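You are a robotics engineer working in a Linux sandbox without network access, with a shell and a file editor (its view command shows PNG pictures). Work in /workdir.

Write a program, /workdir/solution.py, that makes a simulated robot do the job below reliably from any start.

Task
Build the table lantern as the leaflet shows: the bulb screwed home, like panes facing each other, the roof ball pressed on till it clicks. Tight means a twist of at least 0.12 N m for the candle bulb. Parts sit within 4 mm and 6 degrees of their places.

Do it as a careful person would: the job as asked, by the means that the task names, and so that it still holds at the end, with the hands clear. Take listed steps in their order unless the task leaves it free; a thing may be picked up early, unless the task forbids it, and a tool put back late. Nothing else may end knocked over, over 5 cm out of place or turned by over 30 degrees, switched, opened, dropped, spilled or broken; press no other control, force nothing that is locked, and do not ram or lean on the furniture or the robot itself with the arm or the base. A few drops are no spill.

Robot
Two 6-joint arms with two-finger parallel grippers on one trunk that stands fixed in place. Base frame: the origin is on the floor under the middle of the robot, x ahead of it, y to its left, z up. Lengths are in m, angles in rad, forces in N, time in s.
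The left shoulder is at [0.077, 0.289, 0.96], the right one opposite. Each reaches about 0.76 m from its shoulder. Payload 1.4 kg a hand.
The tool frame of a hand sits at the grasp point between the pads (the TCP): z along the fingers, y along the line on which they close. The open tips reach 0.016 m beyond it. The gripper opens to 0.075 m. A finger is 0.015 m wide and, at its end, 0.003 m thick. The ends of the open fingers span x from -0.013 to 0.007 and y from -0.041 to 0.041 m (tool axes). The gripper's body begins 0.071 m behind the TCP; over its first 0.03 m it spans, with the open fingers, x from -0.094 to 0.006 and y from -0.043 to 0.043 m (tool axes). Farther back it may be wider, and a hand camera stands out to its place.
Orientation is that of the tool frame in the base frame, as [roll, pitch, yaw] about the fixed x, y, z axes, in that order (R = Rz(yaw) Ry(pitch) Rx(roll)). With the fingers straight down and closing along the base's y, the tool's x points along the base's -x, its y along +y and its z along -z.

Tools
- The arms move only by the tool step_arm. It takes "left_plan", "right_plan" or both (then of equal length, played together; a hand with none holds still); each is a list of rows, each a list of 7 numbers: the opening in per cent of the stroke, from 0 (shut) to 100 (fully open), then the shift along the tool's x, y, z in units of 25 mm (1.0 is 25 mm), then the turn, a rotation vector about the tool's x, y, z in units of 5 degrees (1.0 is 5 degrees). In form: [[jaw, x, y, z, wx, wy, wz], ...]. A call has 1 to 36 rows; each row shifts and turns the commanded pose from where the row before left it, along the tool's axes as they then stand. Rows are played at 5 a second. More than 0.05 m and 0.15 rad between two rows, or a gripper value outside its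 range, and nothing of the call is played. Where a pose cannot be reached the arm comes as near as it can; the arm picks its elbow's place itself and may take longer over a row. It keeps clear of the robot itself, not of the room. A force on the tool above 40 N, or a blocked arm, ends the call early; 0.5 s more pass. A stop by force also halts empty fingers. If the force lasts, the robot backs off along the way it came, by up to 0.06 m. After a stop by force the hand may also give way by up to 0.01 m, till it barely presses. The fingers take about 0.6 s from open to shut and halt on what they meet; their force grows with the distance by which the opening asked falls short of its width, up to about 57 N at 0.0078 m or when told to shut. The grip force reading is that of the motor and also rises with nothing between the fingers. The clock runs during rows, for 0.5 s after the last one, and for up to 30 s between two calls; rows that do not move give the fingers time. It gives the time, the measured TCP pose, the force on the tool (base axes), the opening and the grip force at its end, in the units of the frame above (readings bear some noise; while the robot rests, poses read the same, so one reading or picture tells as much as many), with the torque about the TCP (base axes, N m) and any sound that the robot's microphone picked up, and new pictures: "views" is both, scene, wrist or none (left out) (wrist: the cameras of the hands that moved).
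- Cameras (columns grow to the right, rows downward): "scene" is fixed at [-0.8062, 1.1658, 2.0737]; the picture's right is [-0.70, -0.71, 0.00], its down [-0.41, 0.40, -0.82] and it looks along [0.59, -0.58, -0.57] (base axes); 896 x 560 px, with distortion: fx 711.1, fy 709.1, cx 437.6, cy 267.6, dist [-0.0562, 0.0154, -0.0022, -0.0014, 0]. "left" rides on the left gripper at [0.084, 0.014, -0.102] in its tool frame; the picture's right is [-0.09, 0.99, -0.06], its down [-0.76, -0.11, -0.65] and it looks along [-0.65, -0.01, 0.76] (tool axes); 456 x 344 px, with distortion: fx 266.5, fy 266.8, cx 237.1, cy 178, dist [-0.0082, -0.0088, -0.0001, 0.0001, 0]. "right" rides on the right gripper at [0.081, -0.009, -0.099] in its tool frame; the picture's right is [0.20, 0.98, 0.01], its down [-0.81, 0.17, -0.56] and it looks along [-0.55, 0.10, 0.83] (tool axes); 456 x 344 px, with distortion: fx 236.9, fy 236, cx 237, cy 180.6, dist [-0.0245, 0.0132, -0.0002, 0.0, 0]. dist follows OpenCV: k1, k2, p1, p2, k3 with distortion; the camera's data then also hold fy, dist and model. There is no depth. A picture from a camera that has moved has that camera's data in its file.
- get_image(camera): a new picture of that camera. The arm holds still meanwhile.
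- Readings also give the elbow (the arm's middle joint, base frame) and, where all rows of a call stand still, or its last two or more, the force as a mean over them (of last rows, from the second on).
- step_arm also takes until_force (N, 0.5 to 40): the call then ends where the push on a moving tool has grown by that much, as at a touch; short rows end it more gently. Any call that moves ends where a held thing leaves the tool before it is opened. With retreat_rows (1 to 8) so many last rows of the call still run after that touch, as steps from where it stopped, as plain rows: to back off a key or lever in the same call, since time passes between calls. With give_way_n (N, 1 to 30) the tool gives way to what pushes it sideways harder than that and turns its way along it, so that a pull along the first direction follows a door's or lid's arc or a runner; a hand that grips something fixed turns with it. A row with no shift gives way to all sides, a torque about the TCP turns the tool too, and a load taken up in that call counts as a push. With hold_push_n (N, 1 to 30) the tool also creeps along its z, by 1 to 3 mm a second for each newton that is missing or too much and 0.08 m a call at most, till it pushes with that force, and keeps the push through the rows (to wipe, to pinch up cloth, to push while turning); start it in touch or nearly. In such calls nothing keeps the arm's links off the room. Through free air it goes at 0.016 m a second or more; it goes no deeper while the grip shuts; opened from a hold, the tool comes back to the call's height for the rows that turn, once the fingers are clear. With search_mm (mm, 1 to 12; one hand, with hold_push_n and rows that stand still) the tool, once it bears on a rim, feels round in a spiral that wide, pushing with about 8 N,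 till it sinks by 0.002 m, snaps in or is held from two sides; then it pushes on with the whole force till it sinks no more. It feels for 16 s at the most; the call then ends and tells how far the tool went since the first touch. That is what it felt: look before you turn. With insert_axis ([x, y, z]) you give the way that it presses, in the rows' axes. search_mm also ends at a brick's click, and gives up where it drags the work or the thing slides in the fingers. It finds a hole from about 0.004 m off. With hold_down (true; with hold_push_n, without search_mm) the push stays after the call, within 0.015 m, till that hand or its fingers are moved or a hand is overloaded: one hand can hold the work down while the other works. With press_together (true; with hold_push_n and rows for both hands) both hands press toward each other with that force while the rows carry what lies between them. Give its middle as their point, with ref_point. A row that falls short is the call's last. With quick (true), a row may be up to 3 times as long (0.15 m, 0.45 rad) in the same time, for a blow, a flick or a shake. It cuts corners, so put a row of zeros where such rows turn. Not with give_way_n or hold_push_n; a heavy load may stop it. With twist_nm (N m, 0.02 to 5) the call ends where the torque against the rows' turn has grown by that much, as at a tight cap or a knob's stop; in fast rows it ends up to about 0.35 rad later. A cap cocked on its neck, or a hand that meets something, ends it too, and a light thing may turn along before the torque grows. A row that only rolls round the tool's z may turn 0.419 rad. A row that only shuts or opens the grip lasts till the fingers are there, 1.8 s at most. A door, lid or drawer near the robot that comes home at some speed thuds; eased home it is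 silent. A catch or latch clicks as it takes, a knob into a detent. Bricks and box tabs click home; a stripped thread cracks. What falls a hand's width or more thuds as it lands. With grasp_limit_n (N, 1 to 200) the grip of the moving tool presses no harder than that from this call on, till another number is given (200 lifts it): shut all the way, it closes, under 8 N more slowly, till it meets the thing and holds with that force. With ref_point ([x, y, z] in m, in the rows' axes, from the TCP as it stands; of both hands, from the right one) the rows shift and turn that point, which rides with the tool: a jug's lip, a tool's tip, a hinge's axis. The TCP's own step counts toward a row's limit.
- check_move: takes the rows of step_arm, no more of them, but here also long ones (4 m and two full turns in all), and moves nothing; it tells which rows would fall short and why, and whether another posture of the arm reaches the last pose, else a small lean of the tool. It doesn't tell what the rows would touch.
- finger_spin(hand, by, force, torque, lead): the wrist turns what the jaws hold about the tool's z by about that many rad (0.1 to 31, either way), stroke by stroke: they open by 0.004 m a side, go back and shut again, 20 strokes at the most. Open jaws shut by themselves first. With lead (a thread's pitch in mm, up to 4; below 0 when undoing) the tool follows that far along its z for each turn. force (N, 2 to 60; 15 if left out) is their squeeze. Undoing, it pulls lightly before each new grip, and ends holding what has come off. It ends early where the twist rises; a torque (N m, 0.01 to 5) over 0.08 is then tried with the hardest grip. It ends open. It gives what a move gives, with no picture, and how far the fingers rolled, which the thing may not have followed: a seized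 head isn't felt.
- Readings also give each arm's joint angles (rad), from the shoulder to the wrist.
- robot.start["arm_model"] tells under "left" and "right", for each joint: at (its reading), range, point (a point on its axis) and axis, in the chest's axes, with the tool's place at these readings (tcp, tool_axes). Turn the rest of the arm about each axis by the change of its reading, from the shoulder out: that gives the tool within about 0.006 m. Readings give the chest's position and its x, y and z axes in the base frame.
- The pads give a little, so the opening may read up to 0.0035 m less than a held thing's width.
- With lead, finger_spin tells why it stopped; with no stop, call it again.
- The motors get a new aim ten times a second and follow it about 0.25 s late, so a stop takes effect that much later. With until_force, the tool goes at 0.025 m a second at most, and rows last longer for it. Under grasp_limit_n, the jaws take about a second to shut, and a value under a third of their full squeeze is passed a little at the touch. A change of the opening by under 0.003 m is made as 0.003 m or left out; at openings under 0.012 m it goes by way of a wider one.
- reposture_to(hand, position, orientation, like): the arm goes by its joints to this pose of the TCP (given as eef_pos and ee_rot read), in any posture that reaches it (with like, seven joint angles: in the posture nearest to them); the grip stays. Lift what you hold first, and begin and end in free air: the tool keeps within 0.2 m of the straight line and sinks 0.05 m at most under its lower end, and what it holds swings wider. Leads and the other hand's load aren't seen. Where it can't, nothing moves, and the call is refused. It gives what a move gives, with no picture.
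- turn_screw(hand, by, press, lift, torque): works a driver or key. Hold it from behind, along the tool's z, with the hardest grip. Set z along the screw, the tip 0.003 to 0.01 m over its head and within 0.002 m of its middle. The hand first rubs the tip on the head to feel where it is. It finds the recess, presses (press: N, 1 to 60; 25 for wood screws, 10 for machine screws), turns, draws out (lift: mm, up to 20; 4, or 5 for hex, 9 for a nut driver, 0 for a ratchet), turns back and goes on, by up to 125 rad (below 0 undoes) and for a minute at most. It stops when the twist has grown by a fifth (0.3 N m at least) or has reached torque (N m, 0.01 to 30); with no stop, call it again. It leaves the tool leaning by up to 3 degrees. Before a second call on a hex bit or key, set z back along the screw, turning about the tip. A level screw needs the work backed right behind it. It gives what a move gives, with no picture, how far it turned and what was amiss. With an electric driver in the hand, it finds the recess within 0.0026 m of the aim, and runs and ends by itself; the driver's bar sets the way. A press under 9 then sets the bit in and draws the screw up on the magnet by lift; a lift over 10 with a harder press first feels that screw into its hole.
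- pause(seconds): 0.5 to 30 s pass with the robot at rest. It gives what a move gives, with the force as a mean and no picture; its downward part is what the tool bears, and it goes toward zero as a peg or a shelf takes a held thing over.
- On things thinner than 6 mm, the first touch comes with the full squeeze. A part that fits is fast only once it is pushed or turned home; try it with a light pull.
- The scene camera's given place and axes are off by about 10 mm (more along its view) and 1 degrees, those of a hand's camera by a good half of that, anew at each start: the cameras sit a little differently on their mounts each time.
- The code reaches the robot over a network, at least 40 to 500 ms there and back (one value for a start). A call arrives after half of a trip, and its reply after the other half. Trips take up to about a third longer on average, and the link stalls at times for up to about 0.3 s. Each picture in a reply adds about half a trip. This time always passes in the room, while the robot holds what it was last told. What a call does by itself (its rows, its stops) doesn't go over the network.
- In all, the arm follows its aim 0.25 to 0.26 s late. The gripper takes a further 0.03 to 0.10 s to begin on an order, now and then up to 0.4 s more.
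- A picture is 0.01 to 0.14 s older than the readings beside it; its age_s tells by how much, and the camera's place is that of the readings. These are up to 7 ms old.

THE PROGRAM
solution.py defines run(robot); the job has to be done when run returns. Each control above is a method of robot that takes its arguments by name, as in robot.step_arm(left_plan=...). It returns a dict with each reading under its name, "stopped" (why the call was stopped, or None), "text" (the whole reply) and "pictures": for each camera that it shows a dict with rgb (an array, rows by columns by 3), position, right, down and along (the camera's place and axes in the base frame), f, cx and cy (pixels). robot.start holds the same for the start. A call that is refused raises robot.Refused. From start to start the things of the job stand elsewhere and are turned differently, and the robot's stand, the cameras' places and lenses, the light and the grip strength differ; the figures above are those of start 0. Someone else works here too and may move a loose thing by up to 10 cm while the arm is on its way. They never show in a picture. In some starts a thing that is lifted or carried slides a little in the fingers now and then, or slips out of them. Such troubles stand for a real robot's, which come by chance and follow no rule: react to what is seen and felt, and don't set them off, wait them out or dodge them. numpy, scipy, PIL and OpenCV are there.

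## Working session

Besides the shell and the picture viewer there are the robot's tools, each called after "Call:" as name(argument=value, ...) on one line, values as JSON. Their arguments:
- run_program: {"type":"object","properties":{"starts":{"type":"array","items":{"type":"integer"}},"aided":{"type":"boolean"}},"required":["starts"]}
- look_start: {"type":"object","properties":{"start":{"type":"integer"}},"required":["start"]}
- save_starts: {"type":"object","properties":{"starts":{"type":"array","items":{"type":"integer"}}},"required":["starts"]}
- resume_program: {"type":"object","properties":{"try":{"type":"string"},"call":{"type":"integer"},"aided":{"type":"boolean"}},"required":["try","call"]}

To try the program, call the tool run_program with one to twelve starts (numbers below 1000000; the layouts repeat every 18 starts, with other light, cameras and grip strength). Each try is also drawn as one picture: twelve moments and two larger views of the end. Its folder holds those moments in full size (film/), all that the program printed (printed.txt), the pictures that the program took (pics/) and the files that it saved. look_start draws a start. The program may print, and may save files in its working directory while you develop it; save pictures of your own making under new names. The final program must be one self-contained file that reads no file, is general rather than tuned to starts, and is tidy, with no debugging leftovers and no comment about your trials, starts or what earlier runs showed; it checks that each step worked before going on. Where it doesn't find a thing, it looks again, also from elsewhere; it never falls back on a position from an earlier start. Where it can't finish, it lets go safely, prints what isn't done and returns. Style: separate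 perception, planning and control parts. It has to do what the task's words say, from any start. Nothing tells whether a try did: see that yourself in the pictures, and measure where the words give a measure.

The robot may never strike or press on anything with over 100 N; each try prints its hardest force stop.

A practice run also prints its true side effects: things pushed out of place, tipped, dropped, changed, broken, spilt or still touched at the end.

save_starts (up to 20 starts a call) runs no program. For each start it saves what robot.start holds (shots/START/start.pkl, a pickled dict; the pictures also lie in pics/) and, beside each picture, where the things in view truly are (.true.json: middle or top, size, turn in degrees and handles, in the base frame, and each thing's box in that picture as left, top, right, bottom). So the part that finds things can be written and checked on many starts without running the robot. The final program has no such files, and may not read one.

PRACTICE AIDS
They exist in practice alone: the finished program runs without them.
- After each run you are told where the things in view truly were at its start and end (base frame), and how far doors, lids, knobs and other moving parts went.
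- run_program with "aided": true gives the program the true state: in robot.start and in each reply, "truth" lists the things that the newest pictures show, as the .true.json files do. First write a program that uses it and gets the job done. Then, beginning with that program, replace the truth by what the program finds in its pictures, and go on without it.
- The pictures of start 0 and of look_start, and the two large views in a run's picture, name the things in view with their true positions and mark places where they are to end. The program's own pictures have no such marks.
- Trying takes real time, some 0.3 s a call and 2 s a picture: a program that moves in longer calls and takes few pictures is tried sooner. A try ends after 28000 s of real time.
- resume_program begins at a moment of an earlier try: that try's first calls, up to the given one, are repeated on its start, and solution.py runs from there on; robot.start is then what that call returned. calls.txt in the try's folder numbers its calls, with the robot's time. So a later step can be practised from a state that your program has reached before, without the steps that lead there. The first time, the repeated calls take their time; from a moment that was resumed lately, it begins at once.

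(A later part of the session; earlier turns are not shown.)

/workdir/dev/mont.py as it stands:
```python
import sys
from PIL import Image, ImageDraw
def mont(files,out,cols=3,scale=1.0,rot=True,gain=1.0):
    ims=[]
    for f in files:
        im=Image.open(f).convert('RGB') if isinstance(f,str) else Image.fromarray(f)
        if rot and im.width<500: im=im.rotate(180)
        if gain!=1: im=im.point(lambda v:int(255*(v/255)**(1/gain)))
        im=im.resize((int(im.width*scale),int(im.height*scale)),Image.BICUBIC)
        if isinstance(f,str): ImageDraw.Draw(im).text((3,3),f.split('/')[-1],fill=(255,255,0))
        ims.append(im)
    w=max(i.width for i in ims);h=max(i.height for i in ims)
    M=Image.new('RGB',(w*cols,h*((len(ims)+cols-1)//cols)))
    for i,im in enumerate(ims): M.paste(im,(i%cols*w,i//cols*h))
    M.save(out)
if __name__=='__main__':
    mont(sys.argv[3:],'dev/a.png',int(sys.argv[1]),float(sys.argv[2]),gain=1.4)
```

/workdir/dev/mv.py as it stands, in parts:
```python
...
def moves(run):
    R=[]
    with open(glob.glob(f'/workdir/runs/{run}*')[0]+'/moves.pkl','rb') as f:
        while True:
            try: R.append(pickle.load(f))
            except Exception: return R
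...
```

```bash
cd /workdir && for f in e3 e8 e9 e10 s1 t10 t13; do echo "## $f"; cat dev/$f.py; done; cat dev/lib.py dev/show.py dev/log.sh
```

```text
## e3
def experiment(job,w,d):
    b,pl=w.one("bulb"),w.one("plinth")
    d.travel('right',shift(0.26,-0.2,0.95)@attitude(55*DEG,25*DEG))
    C=shift(*w.pose(pl)[:2,3],d.tool('left')[2,3]-0.003)
    H=[h for h in range(-180,180,5) if w.arms['left'].room(d.posture('left',C@attitude(h*DEG,0)))>0.1];say(H[0],H[-1])
    for i in range(9):
        d.glide('left',C@attitude(20*DEG,0));say('err',vec(invert(C@attitude(20*DEG,0))@d.tool('left')))
        d.set_jaws('left',0,10)
        for h in (-20,-60,-100,-140):
            G=C@attitude(h*DEG,0);ok=d.glide('left',G,twist_nm=0.2);say('err',vec(invert(G)@d.tool('left')),d.lead('left')*1e3)
            if not ok: break
        d.set_jaws('left',0.048);job.look('right',[pl]);job.truth('bulb');job.truth('plinth')
        if not ok and job.__dict__.setdefault('stops',[]): break
        if not ok: job.stops.append(1)
    d.glide('left',shift(z=0.07)@d.tool('left'));checkpoint('screwed',job)
## e8
def experiment(job,w,d):
    pl=w.one('plinth');P=w.all('post');free=[2,3]
    for b in [pl]+P[:2]: w.loosen(b,spread(1.5,0,0,1))
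    for s in SIDES*2: job.look(s,[pl])
    for i in (2,3):
        b=P[i];side='left'
        L=np.array([post_seat(k) for k in free]);plan=plan_transfer(w,b,w.pose(pl)@w.metric(L),sides=['left']);k=free.pop(plan.goal)
        job.park('right');job.pick(b,plan,0.035)
        mouth=lambda:w.pose(pl)@w.metric(post_seat(k)@shift(z=PLINTH_TOP-POST_SEAT))
        d.travel(side,mouth()@shift(z=0.018)@invert(b.local));job.look(side,[b])
        job.watch('right',apply(mouth(),np.array([(0,0,3),(0,0,10)])*w.scale),elevation=30*DEG,near=0.19);job.look('right',[b])
        thread(job,side,b,mouth,SIDES)
        for z in (-.012,-.022,-.003,-.03,-.003,-.055,-.003,-.022) if i==2 else (-.012,-.024):
            lower(job,side,b,mouth()@shift(0.00,0.00,z))
            if z==-.003: job.look('right');job.truth('post');job.truth('plinth')
        job.release(side,b,pl,0.03);w.loosen(pl,spread(1.5,0,0,1));job.look('right',[pl]);job.look('left',[pl]);say('SEATED',*[vec(w.metric(p.local)/np.r_[1,1,1,w.scale*1e3]) for p in w.all('post',pl)]);job.truth('post');checkpoint('post_%d'%i,job)
## e9
def experiment(job,w,d):
    pl=w.one('plinth');P=w.all('post')
    w.put(P[3],pl,post_seat(3),spread(.6,.2,.2,1))
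    for b in (P[3],P[0]):
        plan=plan_transfer(w,b,w.pose(b)[None],sides=['left']);job.pick(b,plan,0.0)
        press(job,'left',w.pose(b)[:3,3],(10,20,30,0,-4,0))
        job.release('left',b,pl,0.03);w.loosen(pl,spread(1,0,0,1));job.look('left',[pl]);job.truth('post')
    job.park('left');checkpoint('posts',job)
    for b,ks in zip(w.all('pane'),([0,2],[0,2])):
        ks=[k for k in ks if k not in job.__dict__.setdefault('used',[])]
        L=np.array([pane_seat(k,f) for k in ks for f in (0,1)]);plan=plan_transfer(w,b,w.pose(pl)@w.metric(L),rise=0.135);side=plan.side;job.used.append(ks[plan.goal//2]);seat=L[plan.goal]
        job.park(other_side(side));job.pick(b,plan,0.035)
        mouth=lambda:w.pose(pl)@w.metric(seat@shift(z=POST_SEAT+POST_BODY-PLINTH_TOP))
        d.travel(side,mouth()@shift(z=0.02)@invert(b.local));w.loosen(b,spread(1,1,1,1),plan.grasp.pose[:3,3]);job.look(side,[pl,b])
        job.watch(other_side(side),apply(mouth(),np.array([(42,0,3),(-42,0,3),(0,0,20)])*w.scale),elevation=25*DEG,near=0.19);job.look(other_side(side),[pl,b]);checkpoint('pane_over%d'%len(job.used),job)
        thread(job,side,b,mouth,SIDES)
        for z in (-.04,-.08,-.105,-.12): lower(job,side,b,mouth()@shift(z=z))
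        press(job,side,w.pose(b)[:3,3],(5,15,25,0,-4,0));job.look(other_side(side),[b]);job.truth('pane')
        lower(job,side,b,mouth()@shift(z=-.12))
        job.release(side,b,pl,0.04);w.loosen(pl,spread(1,0,0,1));job.look('right',[pl]);job.look('left',[pl]);say('SEATED',vec(w.metric(invert(seat)@b.local)));job.truth('pane');checkpoint('pane_%d'%len(job.used),job)
## e10
def experiment(job,w,d):
    pl=w.one('plinth');P=w.all('pane')
    for b in P[:2]:
        L=min([pane_seat(k,f) for k in range(4) for f in (0,1)],key=lambda s:norm(s-b.local));w.put(b,pl,L,spread(.5,.1,.3,.3))
    for b in P[2:]:
        ks=[k for k in (1,3) if k not in job.__dict__.setdefault('used',[])]
        L=np.array([pane_seat(k,f) for k in ks for f in (0,1)]);plan=plan_transfer(w,b,w.pose(pl)@w.metric(L),rise=0.135);side=plan.side;say(plan);job.used.append(ks[plan.goal//2]);seat=L[plan.goal]
        job.park(other_side(side));job.pick(b,plan,0.03)
        mouth=lambda:w.pose(pl)@w.metric(seat@shift(z=POST_SEAT+POST_BODY-PLINTH_TOP))
        d.travel(side,mouth()@shift(z=0.02)@invert(b.local));w.loosen(b,spread(1,1,1,1),plan.grasp.pose[:3,3]);job.look(side,[pl,b])
        job.watch(other_side(side),apply(mouth(),np.array([(42,0,3),(-42,0,3),(0,0,20)])*w.scale),elevation=25*DEG,near=0.19);job.look(other_side(side),[pl,b])
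        thread(job,side,b,mouth,SIDES)
        for z in (-.1,-.12): lower(job,side,b,mouth()@shift(z=z))
        job.release(side,b,pl,0.04);w.loosen(pl,spread(1,0,0,1));job.look('right',[pl]);job.look('left',[pl]);say('SEATED',vec(w.metric(invert(seat)@b.local)));job.truth('pane');checkpoint('pane_%d'%(2+len(job.used)),job)
    for kind,z,rise,name in (('frame',POST_SEAT+POST_BODY,11,'top frame'),('roof',POST_SEAT+POST_BODY+FRAME_HEIGHT-8,8,'copper roof')):
        b=w.one(kind);L=shift(z=z)@turn('z',np.arange(4)*QUARTER);plan=plan_transfer(w,b,w.pose(pl)@w.metric(L));side=plan.side;seat=L[plan.goal]
        job.park(other_side(side));job.pick(b,plan,0.03)
        mouth=lambda:w.pose(pl)@w.metric(seat@shift(z=rise))
        d.travel(side,mouth()@shift(z=0.05)@invert(b.local));w.loosen(b,spread(1,1,1,1),plan.grasp.pose[:3,3]);job.look(side,[pl,b])
        job.watch(other_side(side),apply(mouth(),np.c_[CORNERS*64,[8]*4]*w.scale),elevation=10*DEG,near=0.2);job.look(other_side(side),[pl,b]);checkpoint(kind+'_over',job)
        d.glide(side,mouth()@shift(z=0.018)@invert(b.local))
        try: thread(job,side,b,mouth,SIDES,tries=3)
        except Setback: pass
        lower(job,side,b,mouth()@shift(z=-rise*MM-0.006));job.truth(name)
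        job.release(side,b,pl,0.02);w.loosen(pl,spread(1,0,0,1));job.look('right',[pl]);job.look('left',[pl]);say('SEATED',vec(w.metric(invert(seat)@b.local)));job.truth(name);checkpoint(kind,job)
## s1
def experiment(job,w,d):
    w.ground=np.array([(0.2,-0.45),(0.62,-0.45),(0.62,0.45),(0.2,0.45)])
    job.park('right')
    for s,g in (('left',1),('right',-1)):
        d.jaws[s]=0.004
        for x,y,z,h,t in ((0.3,0.14,0.99,-25,0),(0.3,0.02,0.97,0,0),(0.4,0.07,0.98,-50,10),(0.47,0.12,0.98,-10,22),(0.44,0.22,0.97,-85,0),(0.42,0.3,0.99,0,8),(0.3,0.3,1.0,-40,0)):
            try: d.travel(s,shift(x,g*y,z)@attitude(g*h*DEG,t*DEG));d.picture(s)
            except Setback as e: say(e,x,y)
        job.park(s)
    checkpoint('views',job)
## t10
from sv import *
def L(): 
    s=' '.join('%.2f'%m[0] for m in Search.log);Search.log.clear();return s
for s in map(int,sys.argv[1:]):
    st,w,P,T=survey_pics(s);t0=time.time();P=[P[i] for i in (2,3,9,10,8,15,13,6,4,11,5,12,7,14,0,1)]
    S=Search(w,P)
    for p in S.each(): w.try_fit(p,w.arms[p.side].fingers)
    lay_out_kit(w);ok=find_large_things(S);refine_kit(S);L()
    ball=w.one('ball');tb=[t for t in T if t['name']=='roof ball'][0];S.choose(ball,S.ball_places(ball),np.array([0.2*MM,2*MM,2*MM,12*DEG,0,0]),0.3,6)
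    print(s,ok,'%.0fs'%(time.time()-t0),[round(yaw_of(b.local)/QUARTER)%4 for b in w.all('post')],np.array([vec(invert(q)@b.local)[3] for b,q in zip(w.all('pane'),PANE_SLOTS)]),'ball',np.array(S.scores)*100,L(),round(np.arctan2(ball.local[1,2],ball.local[0,2])/DEG),tb['yaw'],tb['size'])
    pickle.dump(dump_world(w),open(f'/workdir/dev/worlds/w{s}.pkl','wb'))
## t13
from sv import *
for s in map(int,sys.argv[1:]):
    w=world_of(s);o=[]
    for b in w.all('plinth')+w.all('post')+w.all('pane')+w.all('bulb')+w.all('roof'):
        g=grasps_on(b.kind,w.scale);t=(np.pi-lean_of(w.pose(b)@g.pose))/DEG;r=b.kind[:2]+':'
        for side in SIDES:
            c=access_cost(Space(w,side,[b]),w.pose(b)[None],g,0.03)[0];ok=np.isfinite(c)
            if ok.any(): r+='%s%d/%d'%(side[0].upper(),t[ok].min(),ok.sum())
        o.append(r)
    print(s,*o)
import glob,sys,os,pickle,time
os.environ.setdefault('OPENBLAS_NUM_THREADS','1')
sys.path.insert(0,'/workdir/dev')
for f in sorted(glob.glob('/workdir/src/*.py')): exec(compile(open(f).read(),f,'exec'))
from mont import mont
np.set_printoptions(precision=2,suppress=True,linewidth=170)
def draw(w,pic,z=2,bodies=None,crop=None):
    im=cv2.resize((255*(pic.rgb/255)**0.7).astype(np.uint8),None,fx=z,fy=z,interpolation=cv2.INTER_CUBIC)
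    m=w.marks(pic,bodies or w.bodies)
    if m:
        for p in w.predict(pic,m)[0]: cv2.circle(im,tuple(int(x) for x in np.round(((p+0.5)*z-0.5)*8)),5,(0,255,255),-1,cv2.LINE_AA,3)
    if crop is not None: im=cv2.getRectSubPix(im,(int(crop[2]*z),int(crop[3]*z)),(crop[0]*z,crop[1]*z))
    return im[::-1,::-1].copy()
def pics_of(w,replies):
    return [Picture(s,r['pictures'][s],{h:a.read(r) for h,a in w.arms.items()}) for r in replies for s in SIDES if s in r.get('pictures',{})]
"""python dev/show.py run cols scale call[:cx,cy,w,h]...  (world after the picture)"""
from lib import *
exec(open('/workdir/dev/hooks.py').read())
def records(run):
    R=[]
    with open(glob.glob(f'/workdir/runs/{run}*')[0]+'/rec.pkl' if not os.path.exists(f'/workdir/runs/{run}') else f'/workdir/runs/{run}/rec.pkl','rb') as f:
        while True:
            try: R.append(pickle.load(f))
            except Exception: return R
def at(R,call):
    i=[r[0] for r in R].index(call,1);w=load_world(R[0][1],R[i][2]);s=[s for s in SIDES if s in R[i][1]['pictures']][0]
    return w,Picture(s,R[i][1]['pictures'][s],w.readings),R[i][1]
if __name__=='__main__':
    R=records(sys.argv[1]);ims=[]
    for a in sys.argv[4:]:
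        c,*rest=a.split(':');raw=c[-1]=='r';w,p,r=at(R,int(c.rstrip('r')))
        crop=[float(x) for x in rest[0].split(',')] if rest else None
        if crop: crop=[456-crop[0],344-crop[1],crop[2],crop[2]*344/456]
        ims.append(draw(w,p,912/crop[2] if crop else 2,bodies=[w.table] if raw else None,crop=crop))
    mont(ims,'/workdir/dev/a.png',int(sys.argv[2]),float(sys.argv[3]),rot=False)
#!/bin/sh
# last run's log
cut -c1-${W:-200} $(ls -d /workdir/runs/* | tail -1)/log.txt
```

View /workdir/start0/pics/000_scene.png

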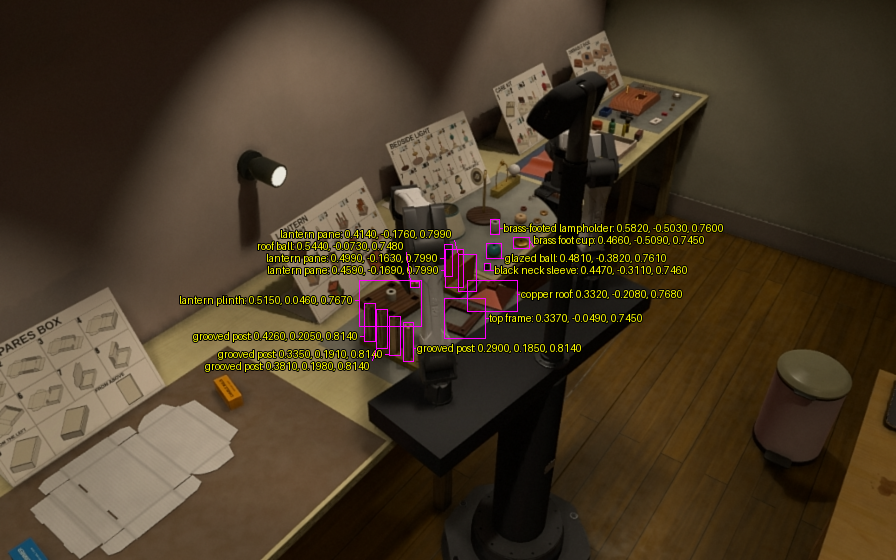

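```bash
cd /workdir && cat dev/plot.py dev/mont.py; ls runs; ls runs/024_start0; cat runs/024_start0/log.txt | cut -c1-220 | tail -75
```

```text
from lay import layout
import numpy as np,cv2
from mont import mont
K=330
def px(p): return (int((0.55-p[1])*K),int((0.85-p[0])*K))
def rect(im,c,sx,sy,yaw,col,th=1):
    R=np.array([[np.cos(yaw),-np.sin(yaw)],[np.sin(yaw),np.cos(yaw)]])
    cv2.polylines(im,[np.array([px(np.array(c[:2])+R@(a*sx/2,b*sy/2)) for a,b in((1,1),(-1,1),(-1,-1),(1,-1))])],True,col,th,cv2.LINE_AA)
def canvas(s):
    im=np.full((int(.9*K),int(1.3*K),3),255,np.uint8);rect(im,(0,0),.31,.76,0,(150,150,150))
    for y in(.3,-.3):
        for r in(.355,.47): cv2.circle(im,px((.06,y)),int(r*K),(200,200,255),1)
    for n,L in layout(s).items():
        for t in L:
            col={'lantern plinth':(120,60,0),'top frame':(0,0,255),'copper roof':(255,80,0),'roof ball':(255,0,255),'grooved post':(0,0,0),'lantern pane':(0,150,0),'candle bulb':(0,180,180)}.get(n,(170,170,170))
            rect(im,t['centre'],t['size'][0],t['size'][1]*(0.6 if n=='leaflet' else 1),np.radians(t['yaw']),col,2 if n=='roof ball' else 1)
    cv2.putText(im,str(s),(5,20),0,.7,(0,0,0));return im
if __name__=='__main__': mont([canvas(s) for s in range(18)],'a.png',4,1,rot=False)
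import sys
from PIL import Image, ImageDraw
def mont(files,out,cols=3,scale=1.0,rot=True,gain=1.0):
    ims=[]
    for f in files:
        im=Image.open(f).convert('RGB') if isinstance(f,str) else Image.fromarray(f)
        if rot and im.width<500: im=im.rotate(180)
        if gain!=1: im=im.point(lambda v:int(255*(v/255)**(1/gain)))
        im=im.resize((int(im.width*scale),int(im.height*scale)),Image.BICUBIC)
        if isinstance(f,str): ImageDraw.Draw(im).text((3,3),f.split('/')[-1],fill=(255,255,0))
        ims.append(im)
    w=max(i.width for i in ims);h=max(i.height for i in ims)
    M=Image.new('RGB',(w*cols,h*((len(ims)+cols-1)//cols)))
    for i,im in enumerate(ims): M.paste(im,(i%cols*w,i//cols*h))
    M.save(out)
if __name__=='__main__':
    mont(sys.argv[3:],'dev/a.png',int(sys.argv[1]),float(sys.argv[2]),gain=1.4)
002_start7
003_start3
004_start10
004_start3
005_start15
006_start0
007_start0
008_start0
009_start0
010_start0
011_start0
012_start0
013_start0
014_start0
015_start0
016_start0
017_start0
018_start0
019_start0
020_start0
021_start0
022_start0
023_start0
024_start0
025_start0
025_start1
025_start10
025_start11
025_start2
025_start3
025_start4
025_start5
025_start6
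025_start7
025_start8
025_start9
026_start12
026_start13
026_start14
026_start15
026_start16
026_start17
calls.txt
ck_frame.pkl
ck_frame_over.pkl
ck_pane_3.pkl
ck_pane_4.pkl
ck_roof.pkl
ck_roof_over.pkl
film
film.png
log.txt
moves.pkl
pics
printed.txt
rec.pkl
solution.py
[488] look left post rack 1.00/19 frame 0.89/208
[488] in hand [-1.  -0.4 -0.6  0.  -0.2  0.2]
[489]    . step_arm l 23  t1271 [ 457.6  148.6 1007.9] [1.3, 0.4, -3.8] [0.06, -0.1, -0.01] w25.9 57.0
[490]    . step_arm l 23  t1276 [353.3  30.5 963. ] [-2.2, 3.0, -1.9] [0.03, 0.01, -0.04] w25.9 57.3
[491] look left post rack 0.97/45 pane rack 0.97/39 plinth 1.00/16 post 0.82/3 post 0.44/14 post 0.79/61 pane 0.05/20 pane 0.49/62 pane 0.56/31 frame 0.90/210
[491] view [ 262.  -147.2  971.3  -61.8  107.1   35.7]
[492]    . step_arm r 23  t1282 [ 330.6 -264.2 1015.1] [2.6, -0.8, 2.8] [0.02, 0.09, -0.03] w0.0 43.6
[493]    . step_arm r 22  t1288 [ 261.5 -156.4  968.1] [0.8, -1.3, 1.1] [-0.02, 0.06, -0.07] w0.0 44.3
[494] look right post rack 0.92/45 plinth 0.93/21 post 0.61/26 post 0.82/65 post 0.74/76 post 0.84/65 pane 0.74/29 pane 0.85/23 pane 0.48/17 pane 0.50/17 bulb 0.19/4 frame 0.89/52
[494] CHECKPOINT frame_over
[495]    . step_arm l 5  t1290 [352.6  29.2 930.9] [-0.1, 1.0, 0.7] [0.06, 0.02, -0.05] w25.9 57.0
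[495] spin [ 0.    0.04 -0.04] [ 13.46 -34.82  97.95 -90.54  30.87  50.59]
[496]    . step_arm l 12  t1293 [352.   29.7 917. ] [4.5, -3.0, -1.0] [0.01, 0.0, -0.06] w25.9 56.8
[497] look left plinth 1.00/21 post rack 0.97/59 pane rack 0.73/3 post 0.33/1 post 0.95/9 post 0.63/47 pane 0.82/29 pane 0.98/28 frame 0.93/210
[498] look right plinth 0.88/21 post rack 0.93/46 post 0.17/5 post 0.90/56 post 0.83/75 post 0.78/62 pane 0.51/29 pane 0.54/17 pane 0.44/4 frame 0.85/121
[498] dry [-0.8  1.5 -3.9  0.7  0.9  0.1]
[499]    . step_arm l 15  t1298 [351.6  28.2 907.6] [3.8, -2.6, -0.2] [0.07, 0.04, -0.03] w25.9 57.4
[499] TRY 0 [ 0.5  0.3 -6.9  0.  -1.4  1.2]
[500]    . step_arm l 6  t1300 [352.7  28.6 902.8] [-3.5, 3.1, 1.3] [0.06, 0.14, 0.05] w25.9 57.2
[500] lowered [ 0.3  0.6  5.6 -0.2 -0.4  0.3]
[500] TRUTH [([0.35, -0.012, 0.9], -3.0, 1, [0.892, 0.908])]
[501]    . step_arm l 3  t1302 [351.8  28.2 903.3] [0.2, 0.2, 0.5] [0.02, 0.07, -0.07] w25.9 56.9
[502]    . step_arm l 3 {'grasp_limit_n': 200} t1303 [351.9  28.3 903.2] [0.2, -0.7, -0.4] [0.01, -0.01, -0.03] w38.1 0.2
[503]    . step_arm l 7  t1306 [342.4  28.9 952. ] [-0.1, 1.1, -1.8] [-0.02, 0.02, -0.06] w38.1 0.1
[504] look left plinth 0.86/23 post rack 0.98/53 pane rack 0.92/25 post 0.91/8 post 0.75/30 pane 0.79/3 pane 0.87/5 roof 1.00/0 frame 0.94/254
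[504] released [ -0.5  -0.4 142.6  -0.2  -0.1   0.2]
[505] look right post rack 0.93/46 plinth 0.88/21 post 0.00/2 post 0.93/45 post 0.90/53 post 0.82/44 pane 1.00/5 frame 0.84/133
[506] look left post rack 0.99/52 pane rack 0.92/25 roof 1.00/0 plinth 0.87/23 post 1.00/8 post 0.73/30 pane 0.79/3 pane 1.00/4 bulb 0.42/29 frame 0.92/252
[506] SEATED [-0.6 -0.4 -0.2 -0.  -0.1  0.2]
[506] TRUTH [([0.35, -0.015, 0.887], -3.0, 0, [0.881, 0.893])]
[506] CHECKPOINT frame
[507]    . step_arm l 36  t1315 [ 347.3  394.7 1041.3] [2.0, 0.0, 0.2] [0.05, -0.02, -0.01] w38.1 0.0
[507] PICK roof right 0.8411177164391408 [   0.     0.    52.7 -177.3    0.    31.3] tilt 20.181668960254363
[508]    . step_arm r 19  t1320 [ 307.6 -193.7  902.6] [-3.5, 0.4, -1.4] [0.08, -0.01, 0.03] w44.5 0.1
[509]    . step_arm r 18  t1324 [ 331.6 -226.   829.9] [-3.3, 1.0, 0.1] [0.04, 0.0, -0.06] w44.5 0.2
[510] look right plinth 0.93/67 post rack 0.98/10 pane rack 0.90/98 post 0.70/50 post 0.94/24 pane 0.21/6 roof 0.80/175
[511]    . step_arm r 6  t1327 [ 330.3 -213.7  791.3] [-1.0, -0.1, 2.1] [-0.02, 0.03, 0.08] w44.5 0.1
[512] look right plinth 0.95/66 post rack 1.00/8 pane rack 0.90/88 post 0.73/35 post 0.82/17 pane 0.52/2 roof 0.65/185
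[512] grasp err [ 1.4 -0.8 -1.1 -0.2  0.5  0.2]
[513]    . step_arm r 5  t1329 [ 329.  -212.2  789.9] [2.6, -0.8, -1.2] [-0.02, -0.02, -0.02] w44.5 0.0
[513] grasp err [-0.2 -0.1  0.9 -0.2  0.4 -0.3]
[514]    . step_arm r 3 {'grasp_limit_n': 200} t1331 [ 328.8 -212.   790.4] [1.3, 0.0, -0.7] [-0.05, 0.04, 0.02] w28.2 57.1
[514] width 28.2 28.766124688167825
[515]    . step_arm r 6  t1333 [ 327.7 -212.9  817.5] [-0.9, 0.3, -2.8] [-0.02, -0.05, -0.02] w28.2 56.2
[516] look right plinth 0.90/65 post rack 0.92/8 pane rack 0.91/86 post 1.00/16 post 0.94/53 pane 0.18/8 frame 1.00/4 roof 0.76/184
[516] in hand [ 0.2 -0.1 -0.4  0.1 -0.4  0.2]
[517]    . step_arm r 23  t1339 [ 434.  -163.4  973.1] [4.7, 2.0, -2.1] [-0.06, 0.0, -0.05] w28.2 57.0
[518]    . step_arm r 22  t1345 [349.3 -23.2 996.6] [1.1, -0.3, 0.2] [-0.01, 0.05, 0.01] w28.2 56.5
[519] look right plinth 1.00/0 post 0.75/5 pane 0.25/2 pane 0.00/2 bulb 0.43/7 frame 0.78/92 roof 0.66/184
[519] view [256.9 132.5 969.3  61.8 107.1 -35.7]
[520]    . step_arm l 24  t1351 [ 344.4  236.8 1027.8] [3.2, 0.3, 3.0] [0.02, 0.04, 0.02] w0.0 44.0
[521]    . step_arm l 23  t1357 [256.3 121.9 984. ] [1.4, 1.0, 2.5] [0.09, 0.03, -0.02] w0.0 43.8
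[522] look left post 0.81/17 post 1.00/14 post 0.74/31 post 0.10/4 frame 0.84/159 roof 0.85/64
[522] CHECKPOINT roof_over
[523]    . step_arm r 5  t1359 [349.4 -21.9 965.1] [5.0, 3.4, 0.7] [-0.02, 0.04, 0.04] w28.2 56.6
[523] spin [-0.04  0.    0.02] [  15.86  -39.43  107.   -104.02   35.39   29.98]
[524]    . step_arm r 12  t1362 [347.9 -21.9 949.8] [5.1, 2.8, 1.3] [-0.01, 0.07, -0.05] w28.2 56.3
[525] look left post 0.78/17 post 1.00/14 post 0.79/31 post 0.52/4 frame 0.77/112 roof 0.72/77
[526] look right plinth 0.66/5 post rack 0.55/3 post 0.82/23 post 0.68/2 frame 0.92/110 roof 0.74/183
[526] dry [ 1.6 -3.8 -3.2 -0.9 -0.6  0. ]
[527]    . step_arm r 15  t1367 [349.2 -20.4 941.4] [2.7, 2.5, 0.7] [0.0, 0.05, 0.03] w28.2 56.9
[527] TRY 0 [-0.3 -1.1 -5.4  0.8 -0.1 -0.4]
[528]    . step_arm r 6  t1369 [349.5 -21.6 939.7] [-2.3, -1.9, 3.1] [-0.27, 0.18, -0.05] w28.2 56.2
[528] lowered [ 0.9 -1.1  6.9  0.4  0.1 -0.4]
[528] TRUTH [([0.348, -0.015, 0.926], -93.0, 1, [0.894, 0.957])]
[529]    . step_arm r 3  t1371 [348.3 -20.9 940.5] [-3.0, -2.0, -1.8] [0.01, 0.01, -0.03] w28.2 56.4
[530]    . step_arm r 3 {'grasp_limit_n': 200} t1372 [348.3 -20.9 940.8] [-2.6, -2.9, -1.1] [0.03, -0.03, 0.0] w40.0 0.1
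[531]    . step_arm r 7  t1374 [345.7 -37.7 987.9] [-0.6, 1.0, -1.7] [-0.01, -0.07, -0.07] w40.0 0.1
[532] look right plinth 0.74/9 post rack 0.87/25 post 0.91/21 post 0.91/5 pane 1.00/3 frame 0.90/134 roof 0.82/168
[532] released [ -1.3   0.  148.4  -0.1   0.  -90.2]
[533] look right post rack 0.86/28 plinth 0.65/6 post 0.90/20 post 0.93/3 pane 1.00/2 frame 0.90/132 roof 0.83/168
[534] look left post 0.81/16 post 1.00/14 post 0.64/31 frame 0.84/66 roof 0.72/99
[534] SEATED [ 0.  -1.4  0.8 -0.1 -0.1 -0.1]
[534] TRUTH [([0.35, -0.014, 0.916], -93.0, 0, [0.887, 0.946])]
[534] CHECKPOINT roof
```

```bash
cd /workdir/dev && python plot.py && cp a.png lay18.png
```

```text
(no output)
```

View /workdir/dev/lay18.png

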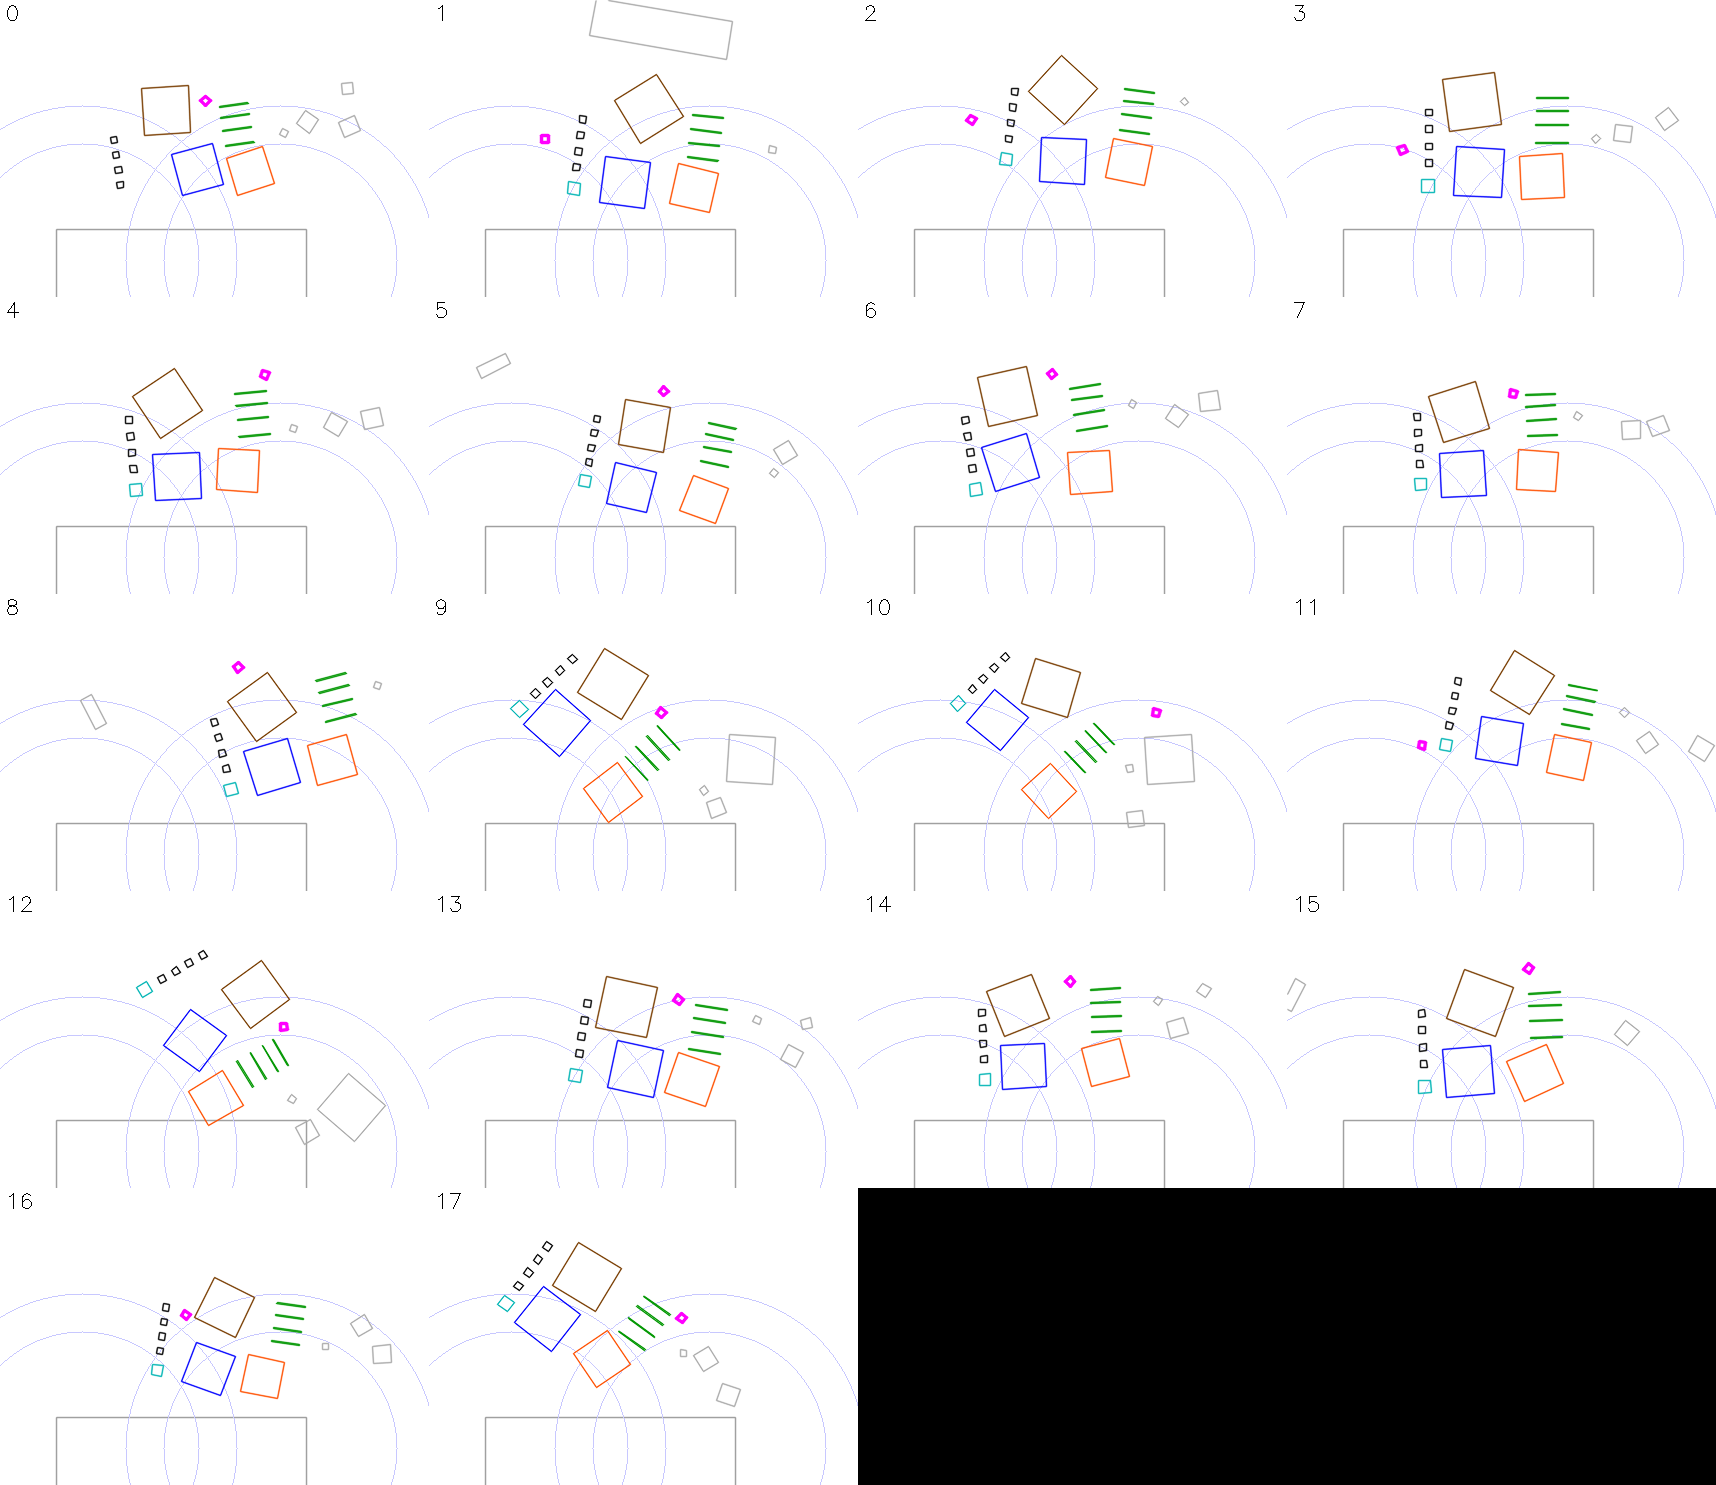

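```bash
cd /workdir && grep -h "width" runs/02[0-4]_start0/log.txt | cut -c1-80 | head -12; grep -l twist_nm runs/*/log.txt; f=$(grep -l twist_nm runs/*/log.txt | tail -1); grep -E "twist_nm|TRUTH" $f | cut -c1-230 | tail -22; grep -h PRESS runs/023_start0/log.txt | head -12; grep -h -A12 "PICK plinth" runs/*/log.txt | tail -2 | cut -c1-200; grep -h -B1 -A8 "TRY 0" runs/024_start0/log.txt | head -12 | cut -c1-200
```

```text
[230] width 18.2 19.169241017011714
[255] width 18.2 19.17049241946953
[260] width 18.2 19.16978729224384
[293] width 18.2 19.17158301577355
[317] width 18.2 19.1701921367907
[336] width 18.2 19.17072987463851
[359] width 1.9 2.8753135205632225
[396] width 1.9 2.875521115041178
       [ 0.  ,  0.  ,  0.  ,  1.  ]]), width=np.float64(0.002875952370582638), d
[432] width 1.9 2.875952370582638
       [ 0.  ,  0.  ,  0.  ,  1.  ]]), width=np.float64(0.0028760194081954397), 
[458] width 1.9 2.8760194081954396
runs/016_start0/log.txt
[146] TRUTH [([0.351, -0.014, 0.824], 75.0, 0, [0.781, 0.866])]
[146] TRUTH [([0.351, -0.014, 0.767], -2.0, 0, [0.738, 0.796])]
[150]    . step_arm l 11 {'twist_nm': 0.2} t431 [345.3 -24.2 835.8] [-3.3, 4.3, 0.5] [-0.04, 0.06, 0.1] w32.3 10.8
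[151]    . step_arm l 11 {'twist_nm': 0.2} t434 [344.8 -23.2 836.5] [4.2, -5.0, 0.0] [-0.11, 0.1, 0.08] w32.3 11.7
[152]    . step_arm l 11 {'twist_nm': 0.2} t437 [345.6 -21.9 837.3] [5.3, -6.7, -1.2] [0.01, -0.03, 0.11] w32.3 11.6
[153]    . step_arm l 11 {'twist_nm': 0.2} t440 [346.5 -21.6 838. ] [4.5, -4.3, 0.7] [0.05, 0.12, 0.05] w32.3 11.9
[155] TRUTH [([0.351, -0.014, 0.822], -84.0, 0, [0.78, 0.865])]
[155] TRUTH [([0.351, -0.014, 0.767], -2.0, 0, [0.738, 0.796])]
[159]    . step_arm l 11 {'twist_nm': 0.2} t458 [344.5 -23.7 837. ] [-3.0, 4.3, 0.3] [-0.03, 0.03, 0.06] w31.7 8.0
[160]    . step_arm l 11 {'twist_nm': 0.2} t461 [344.5 -22.7 837.6] [2.8, -3.2, -0.7] [-0.08, -0.01, 0.06] w31.7 8.5
[161]    . step_arm l 11 {'twist_nm': 0.2} t464 [345.4 -21.9 838.5] [7.1, -7.7, 0.4] [0.03, 0.13, 0.1] w31.7 7.8
[162]    . step_arm l 11 {'twist_nm': 0.2} t467 [347.4 -21.6 838.7] [3.1, -3.6, 0.3] [-0.05, 0.0, 0.09] w31.7 7.7
[164] TRUTH [([0.351, -0.014, 0.821], 116.0, 0, [0.779, 0.863])]
[164] TRUTH [([0.351, -0.014, 0.767], -2.0, 0, [0.738, 0.796])]
[168]    . step_arm l 11 {'twist_nm': 0.2} t486 [344.5 -23.6 836.3] [-4.7, 4.5, 0.1] [-0.14, -0.06, 0.08] w32.0 12.6
[169]    . step_arm l 11 {'twist_nm': 0.2} t490 [344.7 -22.9 837.1] [2.4, -2.9, -0.1] [-0.04, 0.06, 0.23] w31.7 10.6
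[170]    . step_arm l 12 {'twist_nm': 0.2} t495 [345.2 -22.7 837.3] [-1.2, 2.5, 0.3] [0.01, 0.11, -0.09] w32.6 10.9 stopped in row 9 (left hand): the torque grew by the amount asked; the commanded pose is now the measured one
[172] TRUTH [([0.351, -0.014, 0.821], 34.0, 0, [0.779, 0.863])]
[172] TRUTH [([0.351, -0.014, 0.767], -3.0, 0, [0.738, 0.796])]
[175]    . step_arm l 11 {'twist_nm': 0.2} t508 [346.9 -25.2 835.3] [0.4, -1.0, 0.6] [0.01, 0.03, -0.05] w32.3 10.1 stopped in row 4 (left hand): the torque grew by the amount asked; the commanded pose is now the measured one
[177] TRUTH [([0.351, -0.014, 0.821], 33.0, 0, [0.779, 0.863])]
[177] TRUTH [([0.351, -0.014, 0.767], -3.0, 0, [0.738, 0.796])]
[320] PRESS 10 [2.24, -1.7, 10.3] [0.17, 0.11, 0.01] [-0.7  0.6 -2.4  0.2 -0.2 -0.1]
[321] PRESS 20 [1.12, -1.17, 19.63] [0.28, 0.17, 0.04] [-0.8  1.9 -4.8  0.3 -0.2 -0.1]
[322] PRESS 30 [0.29, -0.29, 26.69] [0.11, 0.18, 0.0] [ -6.    5.7 -12.1   1.3   0.8  -0.1]
[323] PRESS 0 [-2.54, 2.09, 0.46] [-0.04, -0.08, 0.02] [ 0.7 -0.5 -0.3 -0.1 -0.4  0. ]
[324] PRESS -4 [-2.09, 2.37, -2.31] [0.05, -0.06, 0.02] [ 1.4 -1.4  4.1 -0.3 -0.4 -0. ]
[325] PRESS 0 [-3.0, 2.98, -0.96] [-0.03, -0.03, -0.03] [ 0.3 -0.7  0.2 -0.2 -0.3 -0.1]
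[339] PRESS 10 [-0.67, 0.61, 8.65] [0.03, 0.15, -0.03] [-1.   0.1 -1.8  0.1 -0.  -0.1]
[340] PRESS 20 [-2.3, 1.02, 17.33] [0.13, 0.06, -0.05] [-1.1  1.2 -3.5  0.3  0.3 -0. ]
[341] PRESS 30 [1.16, -2.05, 27.23] [0.3, 0.21, 0.04] [-2.9  2.5 -6.6  0.5  0.5 -0. ]
[342] PRESS 0 [-3.57, 3.03, 0.03] [0.01, -0.09, -0.01] [ 0.  -0.1 -0.3 -0.1 -0.1 -0. ]
[343] PRESS -4 [-0.08, -0.21, -2.45] [0.06, -0.05, 0.01] [ 0.  -0.5  3.7 -0.2 -0.   0. ]
[344] PRESS 0 [-1.52, 0.85, -0.5] [0.05, 0.0, 0.01] [-0.3 -0.1  1.6 -0.1 -0.   0. ]
[47] in hand [ 0.2 -0.2 -0.5 -0.1  0.1  0.2]
[48]    . step_arm l 35  t144 [346.  -25.9 799.1] [-2.6, 2.6, -7.2] [-0.06, -0.04, 0.0] w29.1 57.1
[443]    . step_arm r 15  t1156 [299.8 -18.8 974.3] [3.5, 2.7, 1.6] [-0.03, 0.01, 0.04] w1.9 56.6
[443] TRY 0 [ 0.2 -1.2 -5.   0.9 -0.2 -0.3]
[444]    . step_arm r 14  t1160 [302.1 -19.1 878.7] [0.2, 0.6, 1.6] [-0.07, 0.0, -0.06] w1.9 57.9
[444] lowered [ 0.4 -0.3 -0.7 -0.1 -0.2 -0.3]
[445]    . step_arm r 5  t1162 [301.7 -18.2 866.7] [0.9, 0.1, 7.6] [-0.19, 0.03, -0.01] w1.9 56.9
[445] lowered [-0.8 -0.3  7.3  0.1  0.1 -0.2]
[446]    . step_arm r 3  t1163 [302.3 -18.6 867.3] [-3.0, -3.0, -1.2] [0.0, -0.1, -0.06] w1.9 56.8
[447]    . step_arm r 3 {'grasp_limit_n': 200} t1165 [302.1 -18.5 867.1] [-2.6, -1.7, -0.4] [0.02, -0.06, 0.0] w13.8 0.1
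[448]    . step_arm r 8  t1167 [300.1 -45.7 929.3] [-1.0, 0.8, -2.1] [-0.01, -0.08, -0.02] w13.8 0.0
[449] look right plinth 0.67/40 post rack 1.00/25 post 0.85/100 post 0.76/53 post 0.78/83 post 0.92/99 pane 0.72/81 pane 0.62/41 frame 0.89/38 pane 0.55/25
--
[469]    . step_arm r 15  t1224 [397.3 -22.9 971.6] [4.5, 2.6, 1.5] [0.02, 0.06, 0.07] w1.9 57.5
```

```bash
cd /workdir && python - <<'E'
import pickle
f=open('runs/024_start0/moves.pkl','rb')
for i in range(8): m=pickle.load(f)
print(m[1],{k:v for k,v in m[2].items() if 'plan' not in k});print(m[3].keys());print(m[3]['text'])
E
cat runs/*/log.txt | grep "step_arm" | sed -E 's/.* w[0-9.]+ -?[0-9.]+//' | sed -E 's/[0-9.]+/N/g' | sort | uniq -c | sort -rn | head -12 | cut -c1-300
```

```text
step_arm {}
dict_keys(['stopped', 'text', 't', 'left_eef_pos', 'left_ee_rot', 'left_ft_force', 'left_wrist_torque', 'left_gripper_width', 'left_grip_force', 'left_joint angles', 'left_elbow', 'right_eef_pos', 'right_ee_rot', 'right_ft_force', 'right_wrist_torque', 'right_gripper_width', 'right_grip_force', 'right_joint angles', 'right_elbow', "right joints allow a turn about the tool's z of", 'chest position', 'chest axes'])
t: 1134.5
left_eef_pos: [0.3477, 0.3933, 1.0394]
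left_ee_rot: [-3.133, 0.345, -2.77]
left_ft_force: [-2.6, -1.9, -2.2]
left_wrist_torque: [0.02, -0.02, -0.04]
left_gripper_width: 0.0
left_grip_force: 41.0
left_joint angles: [-0.316, -0.012, 0.0, 1.599, 1.21, 1.581, 0.052]
left_elbow: [0.0762, 0.3052, 1.224]
right_eef_pos: [0.4389, -0.0635, 0.9983]
right_ee_rot: [-3.028, 0.414, -1.532]
right_ft_force: [-3.1, -1.5, -3.7]
right_wrist_torque: [0.04, -0.03, 0.06]
right_gripper_width: 0.0019
right_grip_force: 57.3
right_joint angles: [0.525, 0.504, 0.0, 1.121, 1.211, 1.265, -1.014]
right_elbow: [0.1882, -0.2259, 1.191]
right joints allow a turn about the tool's z of: [3.142, -1.047]
chest position: [0.0001, 0.0002, 0.96]
chest axes: [[1.0, 0.0, 0.0], [0.0, 1.0, 0.0], [0.0, 0.0, 1.0]]
   1056 
      2  stopped in row N (left hand): the torque grew by the amount asked; the commanded pose is now the measured one
```

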